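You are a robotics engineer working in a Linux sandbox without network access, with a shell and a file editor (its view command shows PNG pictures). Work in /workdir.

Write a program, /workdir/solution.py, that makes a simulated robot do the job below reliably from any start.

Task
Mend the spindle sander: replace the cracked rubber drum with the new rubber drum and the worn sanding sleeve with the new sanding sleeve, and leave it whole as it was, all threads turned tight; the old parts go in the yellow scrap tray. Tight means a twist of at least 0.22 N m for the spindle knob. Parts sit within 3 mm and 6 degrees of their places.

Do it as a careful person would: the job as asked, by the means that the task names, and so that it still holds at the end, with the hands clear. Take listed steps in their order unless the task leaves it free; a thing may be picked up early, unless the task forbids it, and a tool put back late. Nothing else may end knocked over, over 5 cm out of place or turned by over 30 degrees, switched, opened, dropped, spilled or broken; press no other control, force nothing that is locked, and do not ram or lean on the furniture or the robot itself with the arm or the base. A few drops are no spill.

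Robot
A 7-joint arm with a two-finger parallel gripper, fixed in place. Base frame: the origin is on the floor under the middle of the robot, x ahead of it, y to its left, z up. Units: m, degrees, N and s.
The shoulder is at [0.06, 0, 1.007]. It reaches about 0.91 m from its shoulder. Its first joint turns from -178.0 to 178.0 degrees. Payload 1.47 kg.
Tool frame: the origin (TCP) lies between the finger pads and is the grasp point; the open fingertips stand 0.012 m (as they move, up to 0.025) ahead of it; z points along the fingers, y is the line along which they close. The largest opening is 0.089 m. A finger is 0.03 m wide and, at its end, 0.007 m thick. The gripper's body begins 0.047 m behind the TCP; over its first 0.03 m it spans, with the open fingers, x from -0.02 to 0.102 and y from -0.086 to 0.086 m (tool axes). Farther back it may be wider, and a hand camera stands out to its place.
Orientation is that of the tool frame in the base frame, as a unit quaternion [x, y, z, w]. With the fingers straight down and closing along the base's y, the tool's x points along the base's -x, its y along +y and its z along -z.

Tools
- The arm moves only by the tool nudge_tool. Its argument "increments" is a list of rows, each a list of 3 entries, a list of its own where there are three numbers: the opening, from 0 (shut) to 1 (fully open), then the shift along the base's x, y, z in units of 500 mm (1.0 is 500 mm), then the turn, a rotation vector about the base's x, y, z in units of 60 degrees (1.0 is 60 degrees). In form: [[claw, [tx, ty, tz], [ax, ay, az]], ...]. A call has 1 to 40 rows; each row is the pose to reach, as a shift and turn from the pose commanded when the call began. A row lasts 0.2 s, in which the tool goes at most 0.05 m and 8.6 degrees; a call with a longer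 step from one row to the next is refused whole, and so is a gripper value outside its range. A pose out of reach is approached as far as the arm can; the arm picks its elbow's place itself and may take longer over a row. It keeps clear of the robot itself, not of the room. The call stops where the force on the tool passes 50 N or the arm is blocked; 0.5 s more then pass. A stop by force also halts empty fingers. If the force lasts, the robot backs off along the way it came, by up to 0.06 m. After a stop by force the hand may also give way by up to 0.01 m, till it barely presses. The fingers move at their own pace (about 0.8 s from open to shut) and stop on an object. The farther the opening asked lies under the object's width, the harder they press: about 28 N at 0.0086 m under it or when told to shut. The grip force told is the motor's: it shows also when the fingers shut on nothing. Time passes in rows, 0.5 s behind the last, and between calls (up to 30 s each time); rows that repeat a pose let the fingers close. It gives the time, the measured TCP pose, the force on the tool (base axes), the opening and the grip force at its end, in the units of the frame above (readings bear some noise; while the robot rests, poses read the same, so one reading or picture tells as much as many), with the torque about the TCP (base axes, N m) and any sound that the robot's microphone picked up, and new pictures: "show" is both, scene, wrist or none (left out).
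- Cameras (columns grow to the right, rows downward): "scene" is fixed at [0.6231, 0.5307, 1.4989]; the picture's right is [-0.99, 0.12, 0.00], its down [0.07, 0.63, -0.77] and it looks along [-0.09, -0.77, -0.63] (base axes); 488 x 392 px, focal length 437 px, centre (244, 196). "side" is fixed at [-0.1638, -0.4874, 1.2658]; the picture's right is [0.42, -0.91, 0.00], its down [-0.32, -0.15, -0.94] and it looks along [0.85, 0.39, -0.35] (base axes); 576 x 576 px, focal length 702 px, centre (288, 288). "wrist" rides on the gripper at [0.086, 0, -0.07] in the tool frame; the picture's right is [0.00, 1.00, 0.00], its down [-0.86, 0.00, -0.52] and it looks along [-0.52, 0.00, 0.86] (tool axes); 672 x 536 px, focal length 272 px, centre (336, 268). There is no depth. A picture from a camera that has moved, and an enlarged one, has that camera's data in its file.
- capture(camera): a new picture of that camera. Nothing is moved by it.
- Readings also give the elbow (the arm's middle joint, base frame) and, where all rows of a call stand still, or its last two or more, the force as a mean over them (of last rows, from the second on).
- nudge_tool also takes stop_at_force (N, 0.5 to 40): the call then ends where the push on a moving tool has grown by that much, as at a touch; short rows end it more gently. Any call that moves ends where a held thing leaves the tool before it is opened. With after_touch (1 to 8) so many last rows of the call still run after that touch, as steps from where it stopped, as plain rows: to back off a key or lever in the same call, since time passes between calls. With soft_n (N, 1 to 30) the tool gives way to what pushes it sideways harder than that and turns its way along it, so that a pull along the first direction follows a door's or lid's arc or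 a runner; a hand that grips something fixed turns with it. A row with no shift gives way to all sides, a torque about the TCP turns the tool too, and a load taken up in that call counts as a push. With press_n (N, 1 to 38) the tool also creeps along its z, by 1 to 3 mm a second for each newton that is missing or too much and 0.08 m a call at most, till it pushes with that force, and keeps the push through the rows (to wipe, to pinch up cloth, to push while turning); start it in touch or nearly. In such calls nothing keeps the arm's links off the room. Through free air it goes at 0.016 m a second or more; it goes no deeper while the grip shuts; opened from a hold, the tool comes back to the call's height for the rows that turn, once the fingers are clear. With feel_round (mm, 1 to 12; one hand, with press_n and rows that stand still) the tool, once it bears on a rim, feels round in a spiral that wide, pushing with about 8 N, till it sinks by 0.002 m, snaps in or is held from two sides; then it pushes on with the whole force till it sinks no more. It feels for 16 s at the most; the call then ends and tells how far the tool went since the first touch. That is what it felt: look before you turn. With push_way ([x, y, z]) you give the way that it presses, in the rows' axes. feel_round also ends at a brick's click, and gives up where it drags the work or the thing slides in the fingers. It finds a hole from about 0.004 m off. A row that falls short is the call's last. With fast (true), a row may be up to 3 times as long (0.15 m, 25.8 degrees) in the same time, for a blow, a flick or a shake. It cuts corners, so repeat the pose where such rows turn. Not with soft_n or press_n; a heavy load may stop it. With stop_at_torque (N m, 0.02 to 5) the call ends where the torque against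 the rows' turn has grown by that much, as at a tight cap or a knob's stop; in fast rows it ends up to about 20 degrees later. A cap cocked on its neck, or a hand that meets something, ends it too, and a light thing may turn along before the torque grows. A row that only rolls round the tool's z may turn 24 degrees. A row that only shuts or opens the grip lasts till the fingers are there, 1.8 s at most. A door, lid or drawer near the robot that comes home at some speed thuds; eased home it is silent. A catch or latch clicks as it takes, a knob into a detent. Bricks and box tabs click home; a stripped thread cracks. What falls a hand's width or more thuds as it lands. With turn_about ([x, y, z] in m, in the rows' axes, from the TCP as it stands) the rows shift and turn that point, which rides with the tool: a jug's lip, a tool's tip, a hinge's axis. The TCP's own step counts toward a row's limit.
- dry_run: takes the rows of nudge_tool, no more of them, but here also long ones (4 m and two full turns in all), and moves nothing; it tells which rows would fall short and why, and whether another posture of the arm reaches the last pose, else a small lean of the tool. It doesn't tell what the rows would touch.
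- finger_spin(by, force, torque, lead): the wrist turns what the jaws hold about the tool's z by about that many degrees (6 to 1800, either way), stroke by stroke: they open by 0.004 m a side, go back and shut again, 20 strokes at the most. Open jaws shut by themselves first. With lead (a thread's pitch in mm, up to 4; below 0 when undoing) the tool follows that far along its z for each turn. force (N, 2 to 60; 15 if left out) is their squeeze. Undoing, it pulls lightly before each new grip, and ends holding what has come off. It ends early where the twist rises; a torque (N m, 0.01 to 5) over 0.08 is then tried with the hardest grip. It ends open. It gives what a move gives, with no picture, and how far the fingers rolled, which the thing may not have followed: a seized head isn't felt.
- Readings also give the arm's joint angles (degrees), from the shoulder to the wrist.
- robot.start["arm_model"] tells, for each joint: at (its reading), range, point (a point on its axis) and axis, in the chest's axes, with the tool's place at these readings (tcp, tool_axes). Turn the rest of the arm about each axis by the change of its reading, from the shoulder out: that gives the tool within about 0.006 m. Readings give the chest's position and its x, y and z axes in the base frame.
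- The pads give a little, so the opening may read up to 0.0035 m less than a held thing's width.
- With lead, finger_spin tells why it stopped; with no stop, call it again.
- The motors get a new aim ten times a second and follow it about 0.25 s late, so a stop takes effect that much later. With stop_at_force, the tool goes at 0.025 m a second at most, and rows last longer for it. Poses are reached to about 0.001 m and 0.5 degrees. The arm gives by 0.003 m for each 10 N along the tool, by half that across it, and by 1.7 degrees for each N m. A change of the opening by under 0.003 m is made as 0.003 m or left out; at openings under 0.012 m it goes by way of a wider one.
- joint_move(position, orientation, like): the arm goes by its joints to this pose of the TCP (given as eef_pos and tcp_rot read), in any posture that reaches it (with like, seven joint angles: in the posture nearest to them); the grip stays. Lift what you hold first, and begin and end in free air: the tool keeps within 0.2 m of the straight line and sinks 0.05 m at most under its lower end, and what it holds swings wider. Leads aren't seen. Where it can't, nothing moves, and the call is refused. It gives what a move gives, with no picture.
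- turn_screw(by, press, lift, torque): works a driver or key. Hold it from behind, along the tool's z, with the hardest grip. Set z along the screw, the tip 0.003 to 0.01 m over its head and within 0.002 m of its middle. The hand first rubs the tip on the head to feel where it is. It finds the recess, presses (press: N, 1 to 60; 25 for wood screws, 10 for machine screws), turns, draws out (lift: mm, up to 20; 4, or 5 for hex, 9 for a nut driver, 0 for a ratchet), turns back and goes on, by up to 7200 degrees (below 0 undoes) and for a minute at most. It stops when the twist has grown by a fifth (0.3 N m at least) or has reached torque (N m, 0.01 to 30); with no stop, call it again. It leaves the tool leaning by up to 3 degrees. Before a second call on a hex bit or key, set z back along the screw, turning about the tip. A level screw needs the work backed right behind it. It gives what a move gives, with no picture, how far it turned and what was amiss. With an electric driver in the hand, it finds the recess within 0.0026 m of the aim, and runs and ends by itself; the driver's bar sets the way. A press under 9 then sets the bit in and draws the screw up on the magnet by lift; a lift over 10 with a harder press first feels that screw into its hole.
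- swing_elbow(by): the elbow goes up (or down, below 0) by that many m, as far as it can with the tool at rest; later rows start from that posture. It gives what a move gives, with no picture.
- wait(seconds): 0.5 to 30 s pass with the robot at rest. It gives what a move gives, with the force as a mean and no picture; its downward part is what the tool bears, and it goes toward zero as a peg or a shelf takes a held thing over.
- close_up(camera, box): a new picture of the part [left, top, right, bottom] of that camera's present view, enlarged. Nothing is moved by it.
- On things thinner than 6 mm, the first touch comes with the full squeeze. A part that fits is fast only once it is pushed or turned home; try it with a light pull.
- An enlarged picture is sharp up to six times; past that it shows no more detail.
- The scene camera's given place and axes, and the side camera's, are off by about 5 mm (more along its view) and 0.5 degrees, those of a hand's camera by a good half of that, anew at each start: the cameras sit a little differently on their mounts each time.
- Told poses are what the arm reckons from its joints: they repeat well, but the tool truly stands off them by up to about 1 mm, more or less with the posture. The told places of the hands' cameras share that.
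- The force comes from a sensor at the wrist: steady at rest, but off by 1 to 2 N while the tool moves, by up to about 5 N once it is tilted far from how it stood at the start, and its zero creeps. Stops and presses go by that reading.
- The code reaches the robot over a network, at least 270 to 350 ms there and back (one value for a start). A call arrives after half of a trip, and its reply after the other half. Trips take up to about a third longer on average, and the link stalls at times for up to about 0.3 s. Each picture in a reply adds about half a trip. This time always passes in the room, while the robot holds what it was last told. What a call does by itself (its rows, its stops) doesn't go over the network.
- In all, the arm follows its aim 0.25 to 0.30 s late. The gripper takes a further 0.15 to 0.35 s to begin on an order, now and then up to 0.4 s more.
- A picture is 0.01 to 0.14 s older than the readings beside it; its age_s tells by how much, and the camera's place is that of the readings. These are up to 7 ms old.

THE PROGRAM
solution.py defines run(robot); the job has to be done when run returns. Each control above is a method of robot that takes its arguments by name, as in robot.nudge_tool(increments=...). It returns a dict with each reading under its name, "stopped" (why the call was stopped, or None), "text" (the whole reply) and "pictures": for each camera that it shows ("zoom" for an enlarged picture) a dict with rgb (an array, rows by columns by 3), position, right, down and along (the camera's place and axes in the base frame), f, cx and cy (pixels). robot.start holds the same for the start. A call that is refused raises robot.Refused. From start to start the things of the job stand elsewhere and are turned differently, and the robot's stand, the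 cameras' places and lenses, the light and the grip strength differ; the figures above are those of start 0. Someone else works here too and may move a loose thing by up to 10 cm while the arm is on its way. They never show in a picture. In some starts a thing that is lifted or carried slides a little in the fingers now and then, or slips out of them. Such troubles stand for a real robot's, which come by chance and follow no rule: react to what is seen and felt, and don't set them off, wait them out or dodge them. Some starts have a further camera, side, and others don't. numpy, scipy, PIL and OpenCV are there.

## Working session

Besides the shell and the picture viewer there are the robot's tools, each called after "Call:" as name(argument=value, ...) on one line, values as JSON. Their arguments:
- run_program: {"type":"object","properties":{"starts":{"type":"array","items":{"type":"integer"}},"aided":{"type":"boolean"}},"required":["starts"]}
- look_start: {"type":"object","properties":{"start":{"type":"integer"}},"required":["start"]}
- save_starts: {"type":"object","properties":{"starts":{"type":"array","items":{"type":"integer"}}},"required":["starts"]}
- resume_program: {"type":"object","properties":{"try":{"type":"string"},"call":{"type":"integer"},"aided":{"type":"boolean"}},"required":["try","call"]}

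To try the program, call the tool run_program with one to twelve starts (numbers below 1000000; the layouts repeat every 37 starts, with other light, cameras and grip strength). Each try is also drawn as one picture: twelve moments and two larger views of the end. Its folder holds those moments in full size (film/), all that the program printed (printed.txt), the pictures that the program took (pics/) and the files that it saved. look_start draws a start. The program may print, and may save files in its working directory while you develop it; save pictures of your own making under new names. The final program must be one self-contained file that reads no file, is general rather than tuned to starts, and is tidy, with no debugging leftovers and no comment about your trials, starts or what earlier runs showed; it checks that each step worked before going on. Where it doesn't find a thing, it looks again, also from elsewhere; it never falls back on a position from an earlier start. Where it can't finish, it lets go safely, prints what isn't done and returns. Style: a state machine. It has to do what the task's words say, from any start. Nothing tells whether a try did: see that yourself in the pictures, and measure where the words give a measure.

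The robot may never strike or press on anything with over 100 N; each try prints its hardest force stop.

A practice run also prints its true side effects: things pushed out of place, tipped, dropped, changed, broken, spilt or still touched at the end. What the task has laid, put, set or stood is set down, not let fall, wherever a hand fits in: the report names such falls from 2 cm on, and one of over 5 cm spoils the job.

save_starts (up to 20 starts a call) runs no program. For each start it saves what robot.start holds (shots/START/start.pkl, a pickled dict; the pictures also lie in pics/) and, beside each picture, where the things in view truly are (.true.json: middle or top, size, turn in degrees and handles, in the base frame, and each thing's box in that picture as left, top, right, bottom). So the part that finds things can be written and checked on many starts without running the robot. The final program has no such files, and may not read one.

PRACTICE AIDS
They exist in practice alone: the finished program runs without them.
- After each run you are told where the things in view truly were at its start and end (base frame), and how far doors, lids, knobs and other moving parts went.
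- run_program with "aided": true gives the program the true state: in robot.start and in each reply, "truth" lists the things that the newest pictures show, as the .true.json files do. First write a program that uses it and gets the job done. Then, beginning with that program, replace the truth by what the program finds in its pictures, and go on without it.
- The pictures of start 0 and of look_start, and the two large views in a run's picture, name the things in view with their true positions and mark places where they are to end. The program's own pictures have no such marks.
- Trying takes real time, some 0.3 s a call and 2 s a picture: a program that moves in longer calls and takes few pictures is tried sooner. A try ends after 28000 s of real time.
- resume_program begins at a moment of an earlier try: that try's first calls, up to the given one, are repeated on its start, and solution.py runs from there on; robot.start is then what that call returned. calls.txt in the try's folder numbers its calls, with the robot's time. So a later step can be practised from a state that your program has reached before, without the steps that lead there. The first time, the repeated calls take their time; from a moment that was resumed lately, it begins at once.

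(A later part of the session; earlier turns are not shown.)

```bash
cd /workdir && ls && wc -l src/*.py && cat src/00_head.py src/10_shapes.py
```

```text
base.py
build.sh
core.py
ddata.py
dev.py
devwrap.py
ed.py
fl.py
lg.sh
mkresume.py
mont.py
old
pics
runs
shots
solution.py
src
start0
t_benchcol.py
t_body.py
t_body2.py
t_c2.py
t_cal.py
t_col.py
t_dh.py
t_dim.py
t_drop.py
t_dsum.py
t_false.py
t_fit.py
t_fit2.py
t_hand.py
t_held.py
t_knob.py
t_knob90.py
t_knob90b.py
t_leaf.py
t_other.py
t_p2.py
t_p3.py
t_p4.py
t_p5.py
t_p6.py
t_plan.py
t_plan2.py
t_rect.py
t_ring.py
t_slides.py
t_sq.py
t_sur.py
t_way.py
tab.py
tab2.py
v
x_drop.py
x_knob.py
  103 src/00_head.py
  219 src/10_shapes.py
  211 src/20_vision.py
  254 src/30_arm.py
  379 src/40_bench.py
  134 src/45_find.py
  487 src/50_repair.py
 1787 total
"""Mends the spindle sander: strips the spindle, scraps the old drum and sleeve, fits the new ones.

Lengths are in metres, angles in degrees, forces in newtons; places are in the robot's base frame.
"""

import heapq
from dataclasses import dataclass, field, replace
from enum import Enum, auto
from functools import lru_cache

import cv2
import numpy as np
from scipy.ndimage import maximum_filter1d
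from scipy.optimize import least_squares
from scipy.spatial.transform import Rotation as Rot


class Setback(Exception):
    """A step did not go as meant; the state machine decides how to go on."""


# ---------------------------------------------------------------------------
# Geometry
# ---------------------------------------------------------------------------

EAST, NORTH, UP = np.eye(3)


def wrap(degrees):
    return (degrees + 180.0) % 360.0 - 180.0


def unit(v):
    return v / np.maximum(np.linalg.norm(v, axis=-1, keepdims=True), 1e-12)


def level(degrees):
    """The level unit vector(s) with this heading."""
    a = np.radians(degrees)
    return np.stack([np.cos(a), np.sin(a), np.zeros_like(a)], axis=-1)


def tilted(degrees, heading=0.0):
    """The unit vector that is tilted by this angle from the vertical towards the heading."""
    return np.cos(np.radians(degrees)) * UP + np.sin(np.radians(degrees)) * level(heading)


def heading_of(v):
    return np.degrees(np.arctan2(v[..., 1], v[..., 0]))


def angle_between(a, b):
    return float(np.degrees(np.arctan2(np.linalg.norm(np.cross(a, b)), np.dot(a, b))))


def turn_between(a, b):
    """The shortest rotation that takes direction a to direction b."""
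    return Rot.from_rotvec(unit(np.cross(a, b) + 1e-9 * EAST) * angle_between(a, b), degrees=True)


def level_gap(a, b):
    return np.hypot(a[..., 0] - b[..., 0], a[..., 1] - b[..., 1])


def at_height(point, z):
    return np.array([point[0], point[1], z])


def grid(*axes):
    return np.stack(np.meshgrid(*axes, indexing="ij"), axis=-1).reshape(-1, len(axes))


def span(half, step):
    n = int(round(half / step))
    return np.arange(-n, n + 1) * step


@dataclass
class Pose:
    """Where a thing is: its middle, its own axis and its turn about that axis.

    The matcher stacks many poses along a first array axis."""
    centre: np.ndarray
    axis: np.ndarray = field(default_factory=UP.copy)
    spin: float = 0.0

    @property
    def tilt(self):
        return angle_between(self.axis, UP)

    @property
    def stands(self):
        """On one of its faces, either way up."""
        return not 10.0 < self.tilt < 170.0

    def offset(self, along, across, up=0.0):
        return self.centre + along * level(self.spin) + across * level(self.spin + 90.0) + up * UP

    def stacked(self):
        return Pose(self.centre[None], self.axis[None], np.array([self.spin]))

    def __getitem__(self, index):
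        return Pose(self.centre[index], self.axis[index], self.spin[index])


# ---------------------------------------------------------------------------
# What the things look like
# ---------------------------------------------------------------------------

# Each colour is a test on brightness, log(red / green) and log(green / blue).
COLOURS = {
    "insert red": lambda lum, rg, gb: (rg > 0.2) & (gb < 0.16) & (gb < 0.4 * rg) & (lum > 40),
    "abrasive red": lambda lum, rg, gb: (rg > 0.42) & (gb > 0.08),
    "black": lambda lum, rg, gb: (abs(rg) < 0.22) & (abs(gb) < 0.2) & (rg + gb < 0.24) & (lum < 85),
    "rubber black": lambda lum, rg, gb: (abs(rg) < 0.22) & (abs(gb) < 0.2) & (rg + gb < 0.24) & (lum < 55),
    "grey": lambda lum, rg, gb: (abs(rg) < 0.19) & (gb > -0.2) & (gb < 0.36) & (lum > 24) & (lum < 120),
    "steel": lambda lum, rg, gb: (abs(rg) < 0.2) & (abs(gb) < 0.2) & (rg + gb < 0.24) & (lum > 60),
    "paper": lambda lum, rg, gb: (abs(rg) < 0.2) & (abs(gb) < 0.22) & (rg + gb < 0.3) & (lum > 60),
    "tan": lambda lum, rg, gb: (rg > -0.02) & (rg < 0.33) & (gb > 0.08) & (gb < 0.5),
    "yellow": lambda lum, rg, gb: (rg > -0.05) & (rg < 0.5) & (gb > 0.42),
    "bench or tray": lambda lum, rg, gb: (rg + gb > 0.14) & (gb > rg - 0.1),
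}


@dataclass
class Round:
    """A turned part: a tube with chamfered ends, or a knob with six lobes.

    Its side runs between the heights `rims`; `rings` (radius, height) are the edges on its faces. It can
    come to rest at the `tilts`. It is gripped `squeeze` under its width, with the fingertips `grip_height`
    short of its far end. On the spindle its foot sits `seat` over the sander's plate."""
    radius: float
    height: float
    bore: float
    colour: str
    seat: float
    squeeze: float = 0.012
    grip_height: float = 0.003
    tilts: tuple = (0.0, 90.0)
    soft: bool = False
    lobe: float = 0.0
    rims: tuple = None
    rings: tuple = None
    hub: tuple = None

    ANGLES = np.linspace(-np.pi, np.pi, 48, endpoint=False)
    CHAMFER = 0.0005

    def __post_init__(self):
        self.width = 2 * self.radius
        ends = np.array([-1.0, 1.0]) * self.height / 2
        self.rims = self.rims or tuple(ends - np.sign(ends) * self.CHAMFER)
        self.rings = self.rings or tuple(grid([self.radius - self.CHAMFER, self.bore], ends))

    def _frame(self, poses, eye):
        to_eye = eye - poses.centre
        rise = np.sum(to_eye * poses.axis, axis=1, keepdims=True)
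        out = to_eye - rise * poses.axis
        near = unit(out)
        facing = np.arccos(np.minimum(self.radius / np.linalg.norm(out, axis=1, keepdims=True), 1.0))
        return rise, near, np.cross(poses.axis, near), facing

    @staticmethod
    def _points(poses, near, side, radius, angle, height):
        return (poses.centre[:, None] + (radius * np.cos(angle))[..., None] * near[:, None]
                + (radius * np.sin(angle))[..., None] * side[:, None]
                + np.asarray(height)[..., None] * poses.axis[:, None])

    def outline(self, poses, eye):
        """The edges seen from the eye, as (points, weights) for each curve."""
        rise, near, side, facing = self._frame(poses, eye)
        distance = np.linalg.norm(eye - poses.centre, axis=1, keepdims=True)
        peak = level(poses.spin)
        phase = np.arctan2(np.sum(peak * side, axis=1), np.sum(peak * near, axis=1))[:, None]
        waves = self.lobe * np.cos(6 * (self.ANGLES - phase))

        def openness(height):
            """0 for a face that is turned away or seen edge on, 1 for one in full view."""
            return np.clip(3.0 * np.sign(height) * (rise - height) / distance, 0.0, 1.0)

        curves = [(self._points(poses, near, side, self.radius + waves, self.ANGLES, height),
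                   np.maximum(openness(height), abs(self.ANGLES) < facing)) for height in self.rims]
        for radius, height in self.rings:
            if openness(height).any():
                radius, angles = (radius + waves, self.ANGLES) if radius > 0.01 else (radius, self.ANGLES[::2])
                curves.append((self._points(poses, near, side, radius, angles, height),
                               openness(height) * np.full(len(angles), 0.7)))
        for radius, *ends in [(self.radius + self.lobe, *self.rims)] + ([self.hub] if self.hub else []):
            heights = np.linspace(*ends, 2 + int((14 if self.lobe else 8) * np.ptp(ends) / self.radius))[1:-1]
            sine = np.sqrt(np.maximum(1.0 - (rise / distance) ** 2, 0.0))
            length = np.clip(6.0 * sine - 4.5, 0.0, 1.5) if self.lobe else np.clip(1.5 * sine - 0.2, 0.0, 1.0)
            for sign in (-1, 1):
                curves.append((self._points(poses, near, side, radius, sign * facing, heights),
                               length * np.clip(2.0 * facing - 0.4, 0.0, 1.0) * np.ones(len(heights))))
        return curves

    def patches(self, poses, eye):
        """Points of the surface that faces the eye, with the colour due there."""
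        rise, near, side, facing = self._frame(poses, eye)
        if self.height > 0.03:
            share, height = grid(np.linspace(-0.7, 0.7, 4), np.linspace(*self.rims, 7)[1:-1]).T
            points = self._points(poses, near, side, 0.9 * self.radius, share * facing, height)
        else:
            points = self._points(poses, near, side, 0.35 * self.bore + 0.65 * self.radius, self.ANGLES[::3],
                                  0.6 * np.where(rise > 0, self.rims[1], self.rims[0]))
        return [(points, self.colour)]

    def surface(self, pose):
        """Points spread over the part, for tests of clearance."""
        turn = turn_between(UP, pose.axis)
        rim = np.vstack([np.zeros(3), self.radius * level(np.arange(0.0, 360.0, 30.0))])
        return pose.centre + turn.apply(np.vstack([rim + z * self.height * UP for z in (-0.5, 0.0, 0.5)]))

    def underside(self, axis):
        """How far the part reaches below its middle."""
        profile = [(self.radius, height) for height in self.rims] + list(self.rings)
        reaches = [radius * np.hypot(axis[0], axis[1]) - height * axis[2] for radius, height in profile]
        return max(reaches + [abs(axis[2]) * self.height / 2])

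    def span(self, held):
        """How wide the part is between the fingers, which hold it by its side or by its ends."""
        return self.height if by_ends(held) else self.width


def by_ends(held):
    return abs(held.axis[1]) > 0.7


@dataclass
class Squeezed:
    """A soft part, flattened by a share of its width along the way that the fingers close."""
    shape: Round
    closing: np.ndarray
    share: float
    lobe = 0.0

    def outline(self, poses, eye):
        flatten = self.share * np.outer(self.closing, self.closing)
        return [(points - (points - poses.centre[:, None]) @ flatten, weights)
                for points, weights in self.shape.outline(poses, eye)]

    def patches(self, poses, eye):
        return self.shape.patches(poses, eye)


@dataclass
class Panel:
    """A rectangle with rounded-off corners, level or raised about its length by `slope` degrees."""
    length: float
    width: float
    colour: str
    corner: float = 0.0
    slope: float = 0.0

    def _points(self, poses, along, across):
        a = np.radians(self.slope)
        second = level(poses.spin + 90.0) * np.cos(a) + UP * np.sin(a)
        return (poses.centre[:, None] + along[:, None] * level(poses.spin)[:, None]
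                + across[:, None] * second[:, None])

    def outline(self, poses, eye):
        run, fixed = np.linspace(-1, 1, 20), np.ones(20)
        x, y = self.length / 2, self.width / 2
        sides = [(run * (x - self.corner), fixed * y * s) for s in (-1, 1)]
        sides += [(fixed * x * s, run * (y - self.corner)) for s in (-1, 1)]
        return [(self._points(poses, *side), np.ones((len(poses.centre), 20))) for side in sides]

    def patches(self, poses, eye):
        along, across = grid(span(0.42, 0.21) * self.length, span(0.42, 0.21) * self.width).T
        return [(self._points(poses, along, across), self.colour)]


@dataclass
class Insert:
    """The red ring that is let into the sander's plate round the spindle."""
    radius: float

    CIRCLE = level(np.arange(0.0, 360.0, 5.0))

    def outline(self, poses, eye):
        points = poses.centre[:, None] + self.radius * self.CIRCLE
        return [(points, np.ones(points.shape[:2]))]

    def patches(self, poses, eye):
        centre, circle = poses.centre[:, None], self.CIRCLE[::4]
        return [(centre + 0.82 * self.radius * circle, "insert red"),
                (centre + np.vstack([0.045 * circle, 0.07 * circle]), "steel")]


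INSERT = Insert(0.0359)
PLATE = Panel(0.18, 0.16, "steel", corner=0.004)
TRAY = Panel(0.108, 0.148, "yellow", corner=0.012)
LEAFLET = Panel(0.42, 0.304, "paper", slope=60.0)

DRUM = Round(0.0158, 0.0598, 0.0063, "rubber black", 0.003, 0.006, 0.038, (0.0, 90.0, 67.0, 42.0), soft=True)
SLEEVE = Round(0.0178, 0.059, 0.01655, "abrasive red", 0.003, 0.006, 0.038, DRUM.tilts, soft=True)
SHAPES = {
    "spindle knob": Round(0.0189, 0.022, 0.0, "black", 0.090, tilts=(0.0, 180.0, 39.0, 90.0), lobe=0.001,
                          rims=(-0.003, 0.0077), rings=((0.0161, 0.0099), (0.0094, -0.011), (0.0043, -0.011)),
                          hub=(0.0094, -0.011, -0.003)),
    "spindle spacer": Round(0.01095, 0.016, 0.0063, "yellow", 0.074),
    "top flange": Round(0.0189, 0.011, 0.0063, "steel", 0.063, tilts=(0.0,)),
    "worn sanding sleeve": replace(SLEEVE, colour="tan"),
    "cracked rubber drum": replace(DRUM, colour="grey", squeeze=0.010, soft=False),
    "new rubber drum": DRUM,
    "new sanding sleeve": SLEEVE,
}
KNOB, SPACER, FLANGE, OLD_SLEEVE, OLD_DRUM, NEW_DRUM, NEW_SLEEVE = SHAPES

USUAL_PLATE_HEIGHT = 0.824  # a first guess only: the survey measures it
SANDER_HEIGHT = 0.084       # from the bench to the plate
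SHAFT_RADIUS = 0.006
STUD_TOP = 0.103            # over the plate
THREAD_RUN = 0.007          # how far the knob travels on its thread
THREAD_PITCH_MM = 1.25
TRAY_FLOOR, TRAY_RIM = 0.004, 0.030

# The sander's housing, foot, dust port and switch: their ranges along, across and over the plate's middle.
SANDER_BOXES = [((-0.08, 0.08), (-0.07, 0.07), (-SANDER_HEIGHT, -0.014)),
                ((-0.10, 0.10), (-0.054, 0.054), (-SANDER_HEIGHT, -0.079)),
                ((0.08, 0.111), (0.003, 0.037), (-0.062, -0.026)),
                ((0.03, 0.068), (-0.08, -0.07), (-0.062, -0.022))]
```

```bash
cd /workdir && cat src/20_vision.py src/30_arm.py
```

```text
# ---------------------------------------------------------------------------
# Pictures, and matching shapes to them
# ---------------------------------------------------------------------------

class View:
    """A picture with its camera. `mount` corrects the told camera by a shift and a turn in its own axes."""

    def __init__(self, picture, mount=np.zeros(6)):
        told = np.column_stack([picture["right"], picture["down"], picture["along"]])
        self.told_axes = Rot.from_matrix(told).as_matrix()
        self.told_eye = np.array(picture["position"], float)
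        self.rgb = np.asarray(picture["rgb"])
        self.f = float(picture["f"])
        self.middle = np.array([picture["cx"], picture["cy"]]) - 0.5
        self.free = np.ones(self.rgb.shape[:2], np.uint8)
        self._maps = {}
        self.remount(mount)

    def remount(self, mount):
        self.eye = self.told_eye + self.told_axes @ mount[:3]
        self.axes = self.told_axes @ Rot.from_rotvec(mount[3:]).as_matrix()

    def project(self, points):
        q = (points - self.eye) @ self.axes
        return q[..., :2] / np.maximum(q[..., 2:], 0.005) * self.f + self.middle

    def on_plane(self, pixels, z):
        """Where the rays through these pixels meet the level plane at height z."""
        rays = np.column_stack([(pixels - self.middle) / self.f, np.ones(len(pixels))]) @ self.axes.T
        return self.eye + rays * ((z - self.eye[2]) / np.minimum(rays[:, 2:], -1e-3))

    def pixel_size(self, point):
        return max(float(np.linalg.norm(point - self.eye)), 0.02) / self.f

    def hide(self, corners):
        """Leaves out of account the part of the picture that a convex body covers."""
        pixels = np.clip(self.project(corners), -5000, 5000).astype(np.int32)
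        cv2.fillConvexPoly(self.free, cv2.convexHull(pixels), 0)

    @staticmethod
    def sample(image, pixels):
        pixels = pixels.astype(np.float32)
        return cv2.remap(image, pixels[..., 0], pixels[..., 1], cv2.INTER_LINEAR)

    def colour(self, name):
        if name not in self._maps:
            rgb = cv2.GaussianBlur(self.rgb.astype(np.float32), (0, 0), 0.8) + 4.0
            r, g, b = cv2.split(np.log(rgb))
            self._maps[name] = (COLOURS[name](rgb.mean(axis=2), r - g, g - b) * self.free).astype(np.float32)
        return self._maps[name]

    def edges(self, blur):
        """The edge field as (cos, sin) of twice the normal's angle; near 1 long on any sharp edge."""
        if 0 not in self._maps:
            image = cv2.GaussianBlur(np.log(self.rgb.astype(np.float32) + 20.0), (0, 0), 1.0)
            dx, dy = cv2.Sobel(image, -1, 1, 0), cv2.Sobel(image, -1, 0, 1)
            xx, yy, xy = (dx * dx).sum(axis=2), (dy * dy).sum(axis=2), (dx * dy).sum(axis=2)
            peak = cv2.dilate(xx + yy, np.ones((5, 5), np.uint8)) + 6.0 * np.median(xx + yy) + 0.004
            shading = cv2.blur(cv2.morphologyEx(xx + yy, cv2.MORPH_OPEN, np.ones((9, 9), np.uint8)), (3, 3))
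            gain = self.free * np.clip(1.0 - shading / (xx + yy + 1e-6), 0.0, 1.0) / peak
            self._maps[0] = np.dstack([xx - yy, 2 * xy]) * gain[..., None].astype(np.float32)
        if blur not in self._maps:
            self._maps[blur] = cv2.GaussianBlur(self._maps[0], (0, 0), blur) * np.float32(np.hypot(1, blur))
        return self._maps[blur]

    def _mean(self, values, pixels, weights):
        """The weighted mean over the points that are not hidden; at least 60 % of them have to count."""
        shown = (self.sample(self.free, pixels) * weights).sum(axis=1)
        return (values * weights).sum(axis=1) / np.maximum(shown, 0.6 * weights.sum(axis=1))

    def edge_score(self, shape, poses, blur):
        curves = [(self.project(points), weights) for points, weights in shape.outline(poses, self.eye)]
        tx, ty = np.moveaxis(unit(np.hstack([np.gradient(pixels, axis=1) for pixels, _ in curves])), -1, 0)
        pixels, weights = (np.hstack(each) for each in zip(*curves))
        found = self.sample(self.edges(blur), pixels)
        along = found[..., 0] * (ty * ty - tx * tx) - found[..., 1] * 2 * tx * ty
        return self._mean(np.maximum(along, -0.2), pixels, weights)

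    def colour_score(self, shape, poses):
        patches = [(self.project(points), name) for points, name in shape.patches(poses, self.eye)]
        return np.prod([self._mean(self.sample(self.colour(name), pixels), pixels, np.ones(pixels.shape[:2]))
                        for pixels, name in patches], axis=0)

    def misses(self, shape, pose):
        """Whether the place of a part is in full view and lacks its colour."""
        (points, _), = shape.patches(pose.stacked(), self.eye)
        return self.sample(self.free, self.project(points)).mean() > 0.8 and self.colour_score(shape, pose.stacked())[0] < 0.5


@dataclass
class Freedom:
    """One way in which a pose may differ from a guess: by a shift, a tilt of its axis, a spin about that
    axis, or a veer of the axis about the vertical.

    It is tried out to `reach` either way, step by step; each step from the guess costs `toll`."""
    reach: float
    step: float
    shift: np.ndarray = field(default_factory=lambda: np.zeros(3))
    tilt: np.ndarray = field(default_factory=lambda: np.zeros(3))
    spin: float = 0.0
    veer: float = 0.0
    toll: float = 0.0


def sliding(reach, step, toll=0.0):
    return [Freedom(reach, step, shift=way, toll=toll) for way in (EAST, NORTH)]


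def spinning(reach, step):
    return [Freedom(reach, step, spin=1.0)]


@dataclass
class Match:
    pose: Pose = None
    score: float = 0.0

    def __lt__(self, other):
        return self.score < other.score


def matches(views, shape, guess, freedoms, allowed=None, keep=3):
    """The few poses near the guess in which the shape agrees best with the pictures.

    The poses on the grid of the freedoms are sifted by colour and by blurred edges; the best few are
    refined on ever sharper edges. Rows of parameters count in steps."""
    moves = np.array([np.r_[f.shift, f.tilt, f.spin, f.veer] * f.step for f in freedoms])
    tolls = np.array([f.toll for f in freedoms])
    reaches = np.array([f.reach / f.step for f in freedoms])

    def place(rows):
        change = rows @ moves
        turns = Rot.from_rotvec(change[:, 7:] * UP, degrees=True) * Rot.from_rotvec(change[:, 3:6], degrees=True)
        return Pose(guess.centre + change[:, :3], turns.apply(guess.axis), guess.spin + change[:, 6] + change[:, 7])

    def colour(rows):
        poses = place(rows)
        return np.mean([view.colour_score(shape, poses) for view in views], axis=0)

    def rate(rows, blur):
        poses = place(rows)
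        return np.mean([view.edge_score(shape, poses, blur) * (0.5 + 0.5 * view.colour_score(shape, poses))
                        for view in views], axis=0) - abs(rows) @ tolls

    def in_chunks(function, rows, *more):
        return np.concatenate([function(rows[i:i + 2000], *more) for i in range(0, len(rows), 2000)])

    seeds = grid(*[span(reach, 1.0) for reach in reaches])
    shares = in_chunks(colour, seeds)
    seeds = seeds[shares > max(0.12, 0.4 * shares.max())]
    if allowed and len(seeds):
        seeds = seeds[in_chunks(lambda rows: allowed(place(rows)), seeds)]
    if not len(seeds):
        return []

    pixels = freedoms[0].step / views[0].pixel_size(guess.centre)
    blurs = [b for b in (8, 4, 2, 1) if b <= max(1.0, 0.8 * pixels)] + [0.5, 0.5]
    scores = in_chunks(rate, seeds, blurs[0])
    random, size, found = np.random.default_rng(0), len(freedoms), []
    while len(found) < keep and scores.max() > -np.inf:
        row, spread = seeds[np.argmax(scores)], np.eye(size)
        scores[np.all(abs(seeds - row) <= 2.5, axis=1)] = -np.inf
        for blur in np.repeat(blurs, 3):
            rows = np.vstack([row, random.multivariate_normal(row, spread, 40 * size)])
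            rows = np.clip(rows, -reaches - 2.5, reaches + 2.5)
            rated = rate(rows, blur)
            elite = rows[np.argsort(-rated)[:5 * size]]
            spread = 0.25 * spread + 0.9 * (elite - row).T @ (elite - row) / len(elite)
            row = elite[0]
        found.append(Match(place(row[None])[0], float(rated.max())))
    return found


def match(views, shape, guess, freedoms, allowed=None, keep=3):
    return max(matches(views, shape, guess, freedoms, allowed, keep), default=Match())


def insert_rim(view, centre):
    """Pixels on the outer edge of the red insert, to a fraction of a pixel."""
    found = match([view], INSERT, Pose(centre), sliding(0.012, 0.001) + [Freedom(0.006, 0.003, shift=UP)], keep=1)
    if found.score < 0.2:
        return np.zeros((0, 2))
    rim = view.project(found.pose.centre + INSERT.radius * level(np.arange(0.0, 360.0, 2.0)))
    outward = unit(rim - view.project(found.pose.centre))
    offsets = span(4.0, 0.25)
    green = cv2.GaussianBlur(view.rgb[..., 1].astype(np.float32), (0, 0), 1.0)
    across = view.sample(green, rim[:, None] + offsets[:, None] * outward[:, None])
    rise = np.maximum(np.gradient(across, axis=1), 1e-3) ** 3
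    inside = view.sample(view.colour("insert red"), (rim - 7 * outward)[None])[0]
    outside = view.sample(view.colour("steel"), (rim + 7 * outward)[None])[0]
    return (rim + outward * (rise @ offsets / rise.sum(axis=1))[:, None])[inside * outside > 0.5]


def calibrate(views, centre):
    """The wrist camera's mount and the insert's middle that agree best with all views of the insert."""
    rims = [insert_rim(view, centre) for view in views]
    if sum(len(rim) > 40 for rim in rims) < 4:
        raise Setback("the sander's insert is not seen clearly")

    def misfit(x):
        """The mount's departure from the told one, and the rim's in mm with stray pixels damped."""
        gaps = [x[3:6] / 0.003, x[6:] / np.radians(0.3)]
        for view, rim in zip(views, rims):
            view.remount(x[3:])
            gaps.append(0.2 * np.arcsinh((level_gap(view.on_plane(rim, x[2]), x[:3]) - INSERT.radius) / 0.0002))
        return np.concatenate(gaps)

    best = least_squares(misfit, np.r_[centre, np.zeros(6)], x_scale=0.001).x
    return best[3:], best[:3]


# ---------------------------------------------------------------------------
# The hand and the arm
# ---------------------------------------------------------------------------

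FULL_OPENING = 0.089
SPARE_OPENING = 0.018   # the fingers open this much wider than a part
PAD = 0.012             # the middle of the pads, ahead of the TCP
FINGERTIP = 0.0245      # ahead of the TCP, with a part in the grip
FINGER_WIDTH = 0.030
CAMERA = np.array([0.086, 0.0, -0.07])  # in the tool frame
WRIST_BACK, WRIST_ASIDE = 0.247, 0.076  # from the TCP to the arm's wrist
WRIST_REACH = 0.637     # from the shoulder
WRIST_RADIUS = 0.075
MOST_ROLL = 140.0       # of the hand, from facing straight away from the robot


def finger_boxes(opening):
    """The fingers and their links in the tool frame, each as its x, y and z range."""
    gap = opening / 2
    return [box for s in (-1, 1) for box in (
        ((-0.015, 0.015), (s * gap, s * (gap + 0.008)), (FINGERTIP - 0.030, FINGERTIP)),
        ((-0.016, 0.016), (s * gap, s * (gap + 0.026)), (FINGERTIP - 0.062, FINGERTIP - 0.032)),
        ((-0.018, 0.018), (s * gap, s * (gap + 0.042)), (-0.090, FINGERTIP - 0.056)))]


PALM_BOX = ((-0.024, 0.024), (-0.055, 0.055), (-0.075, -0.047))
BODY_BOXES = [((-0.038, 0.038), (-0.055, 0.055), (-0.150, -0.080)),
              ((-0.060, 0.070), (-0.018, 0.018), (-0.125, -0.088)),
              ((0.066, 0.106), (-0.018, 0.018), (-0.102, -0.060)),
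              ((-0.045, 0.045), (-0.045, 0.045), (-0.290, -0.160))]


@lru_cache
def hand_points(opening):
    """Points spread over the hand in the tool frame, closest together near the fingers."""
    spaced = [(box, 0.014) for box in finger_boxes(opening) + [PALM_BOX]] + [(box, 0.035) for box in BODY_BOXES]
    return np.vstack([grid(*[np.linspace(a, b, 2 + int(abs(b - a) / step)) for a, b in box])
                      for box, step in spaced])


@dataclass
class Tool:
    """A pose of the tool frame."""
    position: np.ndarray
    turn: Rot

    @classmethod
    def facing(cls, position, heading, lean=0.0):
        """Fingers down with the camera's side towards the heading; a lean points the fingers that way too."""
        x = level(heading)
        upright = Rot.from_matrix(np.column_stack([x, np.cross(x, UP), -UP]))
        return cls(position, upright * Rot.from_euler("y", lean, degrees=True))

    @property
    def axes(self):
        return self.turn.as_matrix().T

    @property
    def swing(self):
        return turn_between(-UP, self.axes[2])

    @property
    def heading(self):
        return float(heading_of(self.swing.inv().apply(self.axes[0])))

    @property
    def lowest(self):
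        """The height of the fingertips' lowest corner."""
        return self.position[2] + FINGERTIP * self.axes[2][2] - FINGER_WIDTH / 2 * abs(self.axes[0][2])

    def is_near(self, other, distance, degrees):
        return (np.linalg.norm(self.position - other.position) < distance
                and np.degrees((self.turn * other.turn.inv()).magnitude()) < degrees)

    def moved(self, shift):
        return Tool(self.position + shift, self.turn)

    def kept_over(self, z):
        """The pose, raised if need be so that the fingertips stay over this height."""
        return self.moved(max(z - self.lowest, 0.0) * UP)

    def raised_to(self, z):
        return Tool(at_height(self.position, z), self.turn)

    def to_base(self, points):
        return self.position + points @ self.axes

    def carry(self, held):
        """The pose of a thing that has the pose `held` in the tool frame."""
        return Pose(self.to_base(held.centre), held.axis @ self.axes, held.spin + self.heading)

    def relate(self, pose):
        """The pose of a thing in the tool frame."""
        return Pose(self.axes @ (pose.centre - self.position), self.axes @ pose.axis, pose.spin - self.heading)


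class Arm:
    """The robot's controls in absolute poses, and its wrist camera."""

    def __init__(self, robot):
        self.robot = robot
        self.shoulder = np.add(robot.start["chest position"], robot.start["arm_model"]["point"][0])
        self.opening = FULL_OPENING     # as asked
        self.holding = False
        self.mount = np.zeros(6)
        self._note(robot.start)
        self.start_view = View(robot.start["pictures"]["wrist"])
        self.start_pose = self.pose

    def _note(self, reply, aim=None):
        """Keeps the readings. Rows count from the commanded pose, which is reckoned as `aim`."""
        self.reply = reply
        self.pose = Tool(np.array(reply["eef_pos"], float), Rot.from_quat(reply["tcp_rot"]))
        self.aim = self.pose
        if aim and not reply["stopped"] and self.pose.is_near(aim, 0.004, 2.0):
            slack = (self.pose.turn * aim.turn.inv()).as_rotvec()
            self.aim = Tool(0.7 * aim.position + 0.3 * self.pose.position, Rot.from_rotvec(0.3 * slack) * aim.turn)
        if self.holding and not self.grips():
            self.holding = False
            raise Setback("it slipped out of the fingers")

    # -- reach --

    def azimuth(self, point):
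        return float(heading_of(point - self.shoulder))

    def roll(self, tool):
        """About the angle of the last joint in this pose; the hand can't turn through 180 degrees of it."""
        roll, joint = wrap(self.azimuth(tool.position) - tool.heading), self.reply["joint angles"][6]
        return roll if abs(roll) < MOST_ROLL + 10.0 else joint + wrap(roll - joint)

    def wrist(self, tool):
        along = tool.axes[2]
        hand = tool.position - WRIST_BACK * along
        return hand + WRIST_ASIDE * unit(np.cross(along, np.cross(self.shoulder - hand, along)))

    def overreach(self, tool):
        return np.linalg.norm(self.wrist(tool) - self.shoulder) - WRIST_REACH

    def reaches(self, tool):
        return self.overreach(tool) <= 0.0 and abs(wrap(self.azimuth(tool.position) - tool.heading)) <= MOST_ROLL

    def confirms(self, above, tool):
        """Whether the robot's own reckoning has the joints follow, to the first pose and on to the second."""
        rows = [self._row(each) for each in self.between(self.aim, above, 0.05)[2::3] + [above, tool]]
        return "fall short" not in self.robot.dry_run(increments=rows)["text"]

    def within_reach(self, tool):
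        """The pose, drawn towards the robot as far as need be."""
        inward = -0.004 * level(self.azimuth(tool.position))
        while self.overreach(tool) > 0.0 and level_gap(tool.position, self.shoulder) > 0.2:
            tool = tool.moved(inward)
        return tool

    # -- moves --

    def between(self, start, goal, step):
        """Poses along the straight way, turning in the sense that the wrist allows."""
        turn = wrap(self.azimuth(goal.position) - self.azimuth(start.position)) - self.roll(goal) + self.roll(start)
        swings = start.swing.as_rotvec(degrees=True), goal.swing.as_rotvec(degrees=True)
        shift, swing, heading = goal.position - start.position, swings[1] - swings[0], start.heading
        count = int(np.ceil(max(np.linalg.norm(shift) / step, (abs(turn) + np.linalg.norm(swing)) / 7.5, 1.0)))
        return [Tool(start.position + share * shift, Rot.from_rotvec(swings[0] + share * swing, degrees=True)
                     * Tool.facing(None, heading + share * turn).turn) for share in np.arange(1, count + 1) / count]

    def _row(self, tool):
        shift = (tool.position - self.aim.position) / 0.5
        turn = (tool.turn * self.aim.turn.inv()).as_rotvec(degrees=True) / 60.0
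        return [self.opening / FULL_OPENING, shift.tolist(), turn.tolist()]

    def _follow(self, corners, step, **options):
        """Goes straight from corner to corner, with a short halt at each; true if the move was stopped."""
        legs = zip([self.aim, *corners], corners)
        path = [tool for a, b in legs for tool in self.between(a, b, step) + [b]][:-1]
        for first in range(0, len(path), 20):
            leg = path[first:first + 20]
            self._note(self.robot.nudge_tool(increments=[self._row(tool) for tool in leg], **options), leg[-1])
            if self.reply["stopped"]:
                return True
        return False

    def move(self, *corners, step=0.035):
        if self._follow(corners, min(step, 0.02) if self.holding else step):
            raise Setback(f"the arm was stopped ({self.reply['stopped']})")
        if not self.pose.is_near(corners[-1], 0.01, 6.0):
            raise Setback("the arm falls short")

    def settle(self, goal):
        """Goes to the goal, and corrects what the readings show to be left."""
        for _ in range(4):
            self.move(goal, step=0.02)
            if self.pose.is_near(goal, 0.0005, 0.6):
                break

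    def probe(self, goal, force, step=0.003):
        """Goes slowly to the goal; true if a touch ended the move."""
        return self._follow([goal], step, stop_at_force=force)

    def feel_down(self, radius_mm):
        """Presses down, feeling round for the way in, until the held part sinks no more."""
        self._note(self.robot.nudge_tool(increments=[self._row(self.aim)] * 3, press_n=8.0,
                                         feel_round=radius_mm, push_way=[0.0, 0.0, -1.0]))

    def unfold(self, azimuth):
        """Takes a posture with the elbow up and the hand high, from which plain rows go on smoothly."""
        height = self.shoulder[2] + 0.14
        for distance, roll in grid([0.42, 0.36, 0.48], [90.0, 30.0, -90.0]):
            tool = Tool.facing(at_height(self.shoulder + distance * level(azimuth), height), azimuth - roll)
            try:
                self._note(self.robot.joint_move(
                    position=tool.position.tolist(), orientation=tool.turn.as_quat().tolist(),
                    like=[azimuth, 0.0, 0.0, 90.0, 0.0, 90.0, float(roll)]))
                return
            except self.robot.Refused:
                continue

    # -- fingers --

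    def set_opening(self, opening):
        self.holding = False
        self.opening = opening
        self._note(self.robot.nudge_tool(increments=[self._row(self.aim)]), self.aim)

    def grips(self):
        return self.reply["opening"] > self.opening + 0.0008 and self.reply["grip_force"] > 2.0

    def spin(self, degrees, force, torque):
        """Turns the knob along its thread, stroke by stroke; gives the reason if it ended early."""
        self.holding = False
        self._note(self.robot.finger_spin(by=degrees, force=force, torque=torque,
                                          lead=float(np.copysign(THREAD_PITCH_MM, degrees))))
        self.opening = self.reply["opening"]
        return self.reply["stopped"]

    # -- camera --

    def look(self):
        """The wrist camera's whole picture, with the hand itself left out."""
        view = View(self.robot.capture(camera="wrist")["pictures"]["wrist"], self.mount)
        for box in finger_boxes(self.reply["opening"]) + [PALM_BOX]:
            view.hide(self.pose.to_base(grid(*box)))
        return view

    def look_at(self, points):
        """An enlarged picture of the place that these points take up."""
        view, size = self.start_view, np.array(self.start_view.rgb.shape[1::-1])
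        pixels = view.project(self.start_pose.to_base((points - self.pose.position) @ self.pose.axes.T))
        low, high = pixels.min(axis=0), pixels.max(axis=0)
        half = size * np.clip(np.max((high - low + 30.0) / size), 0.17, 1.0) / 2
        middle = np.clip((low + high) / 2, half, size - half)
        box = np.round(np.r_[middle - half, middle + half]).astype(int).tolist()
        return View(self.robot.close_up(camera="wrist", box=box)["pictures"]["zoom"], self.mount)
```

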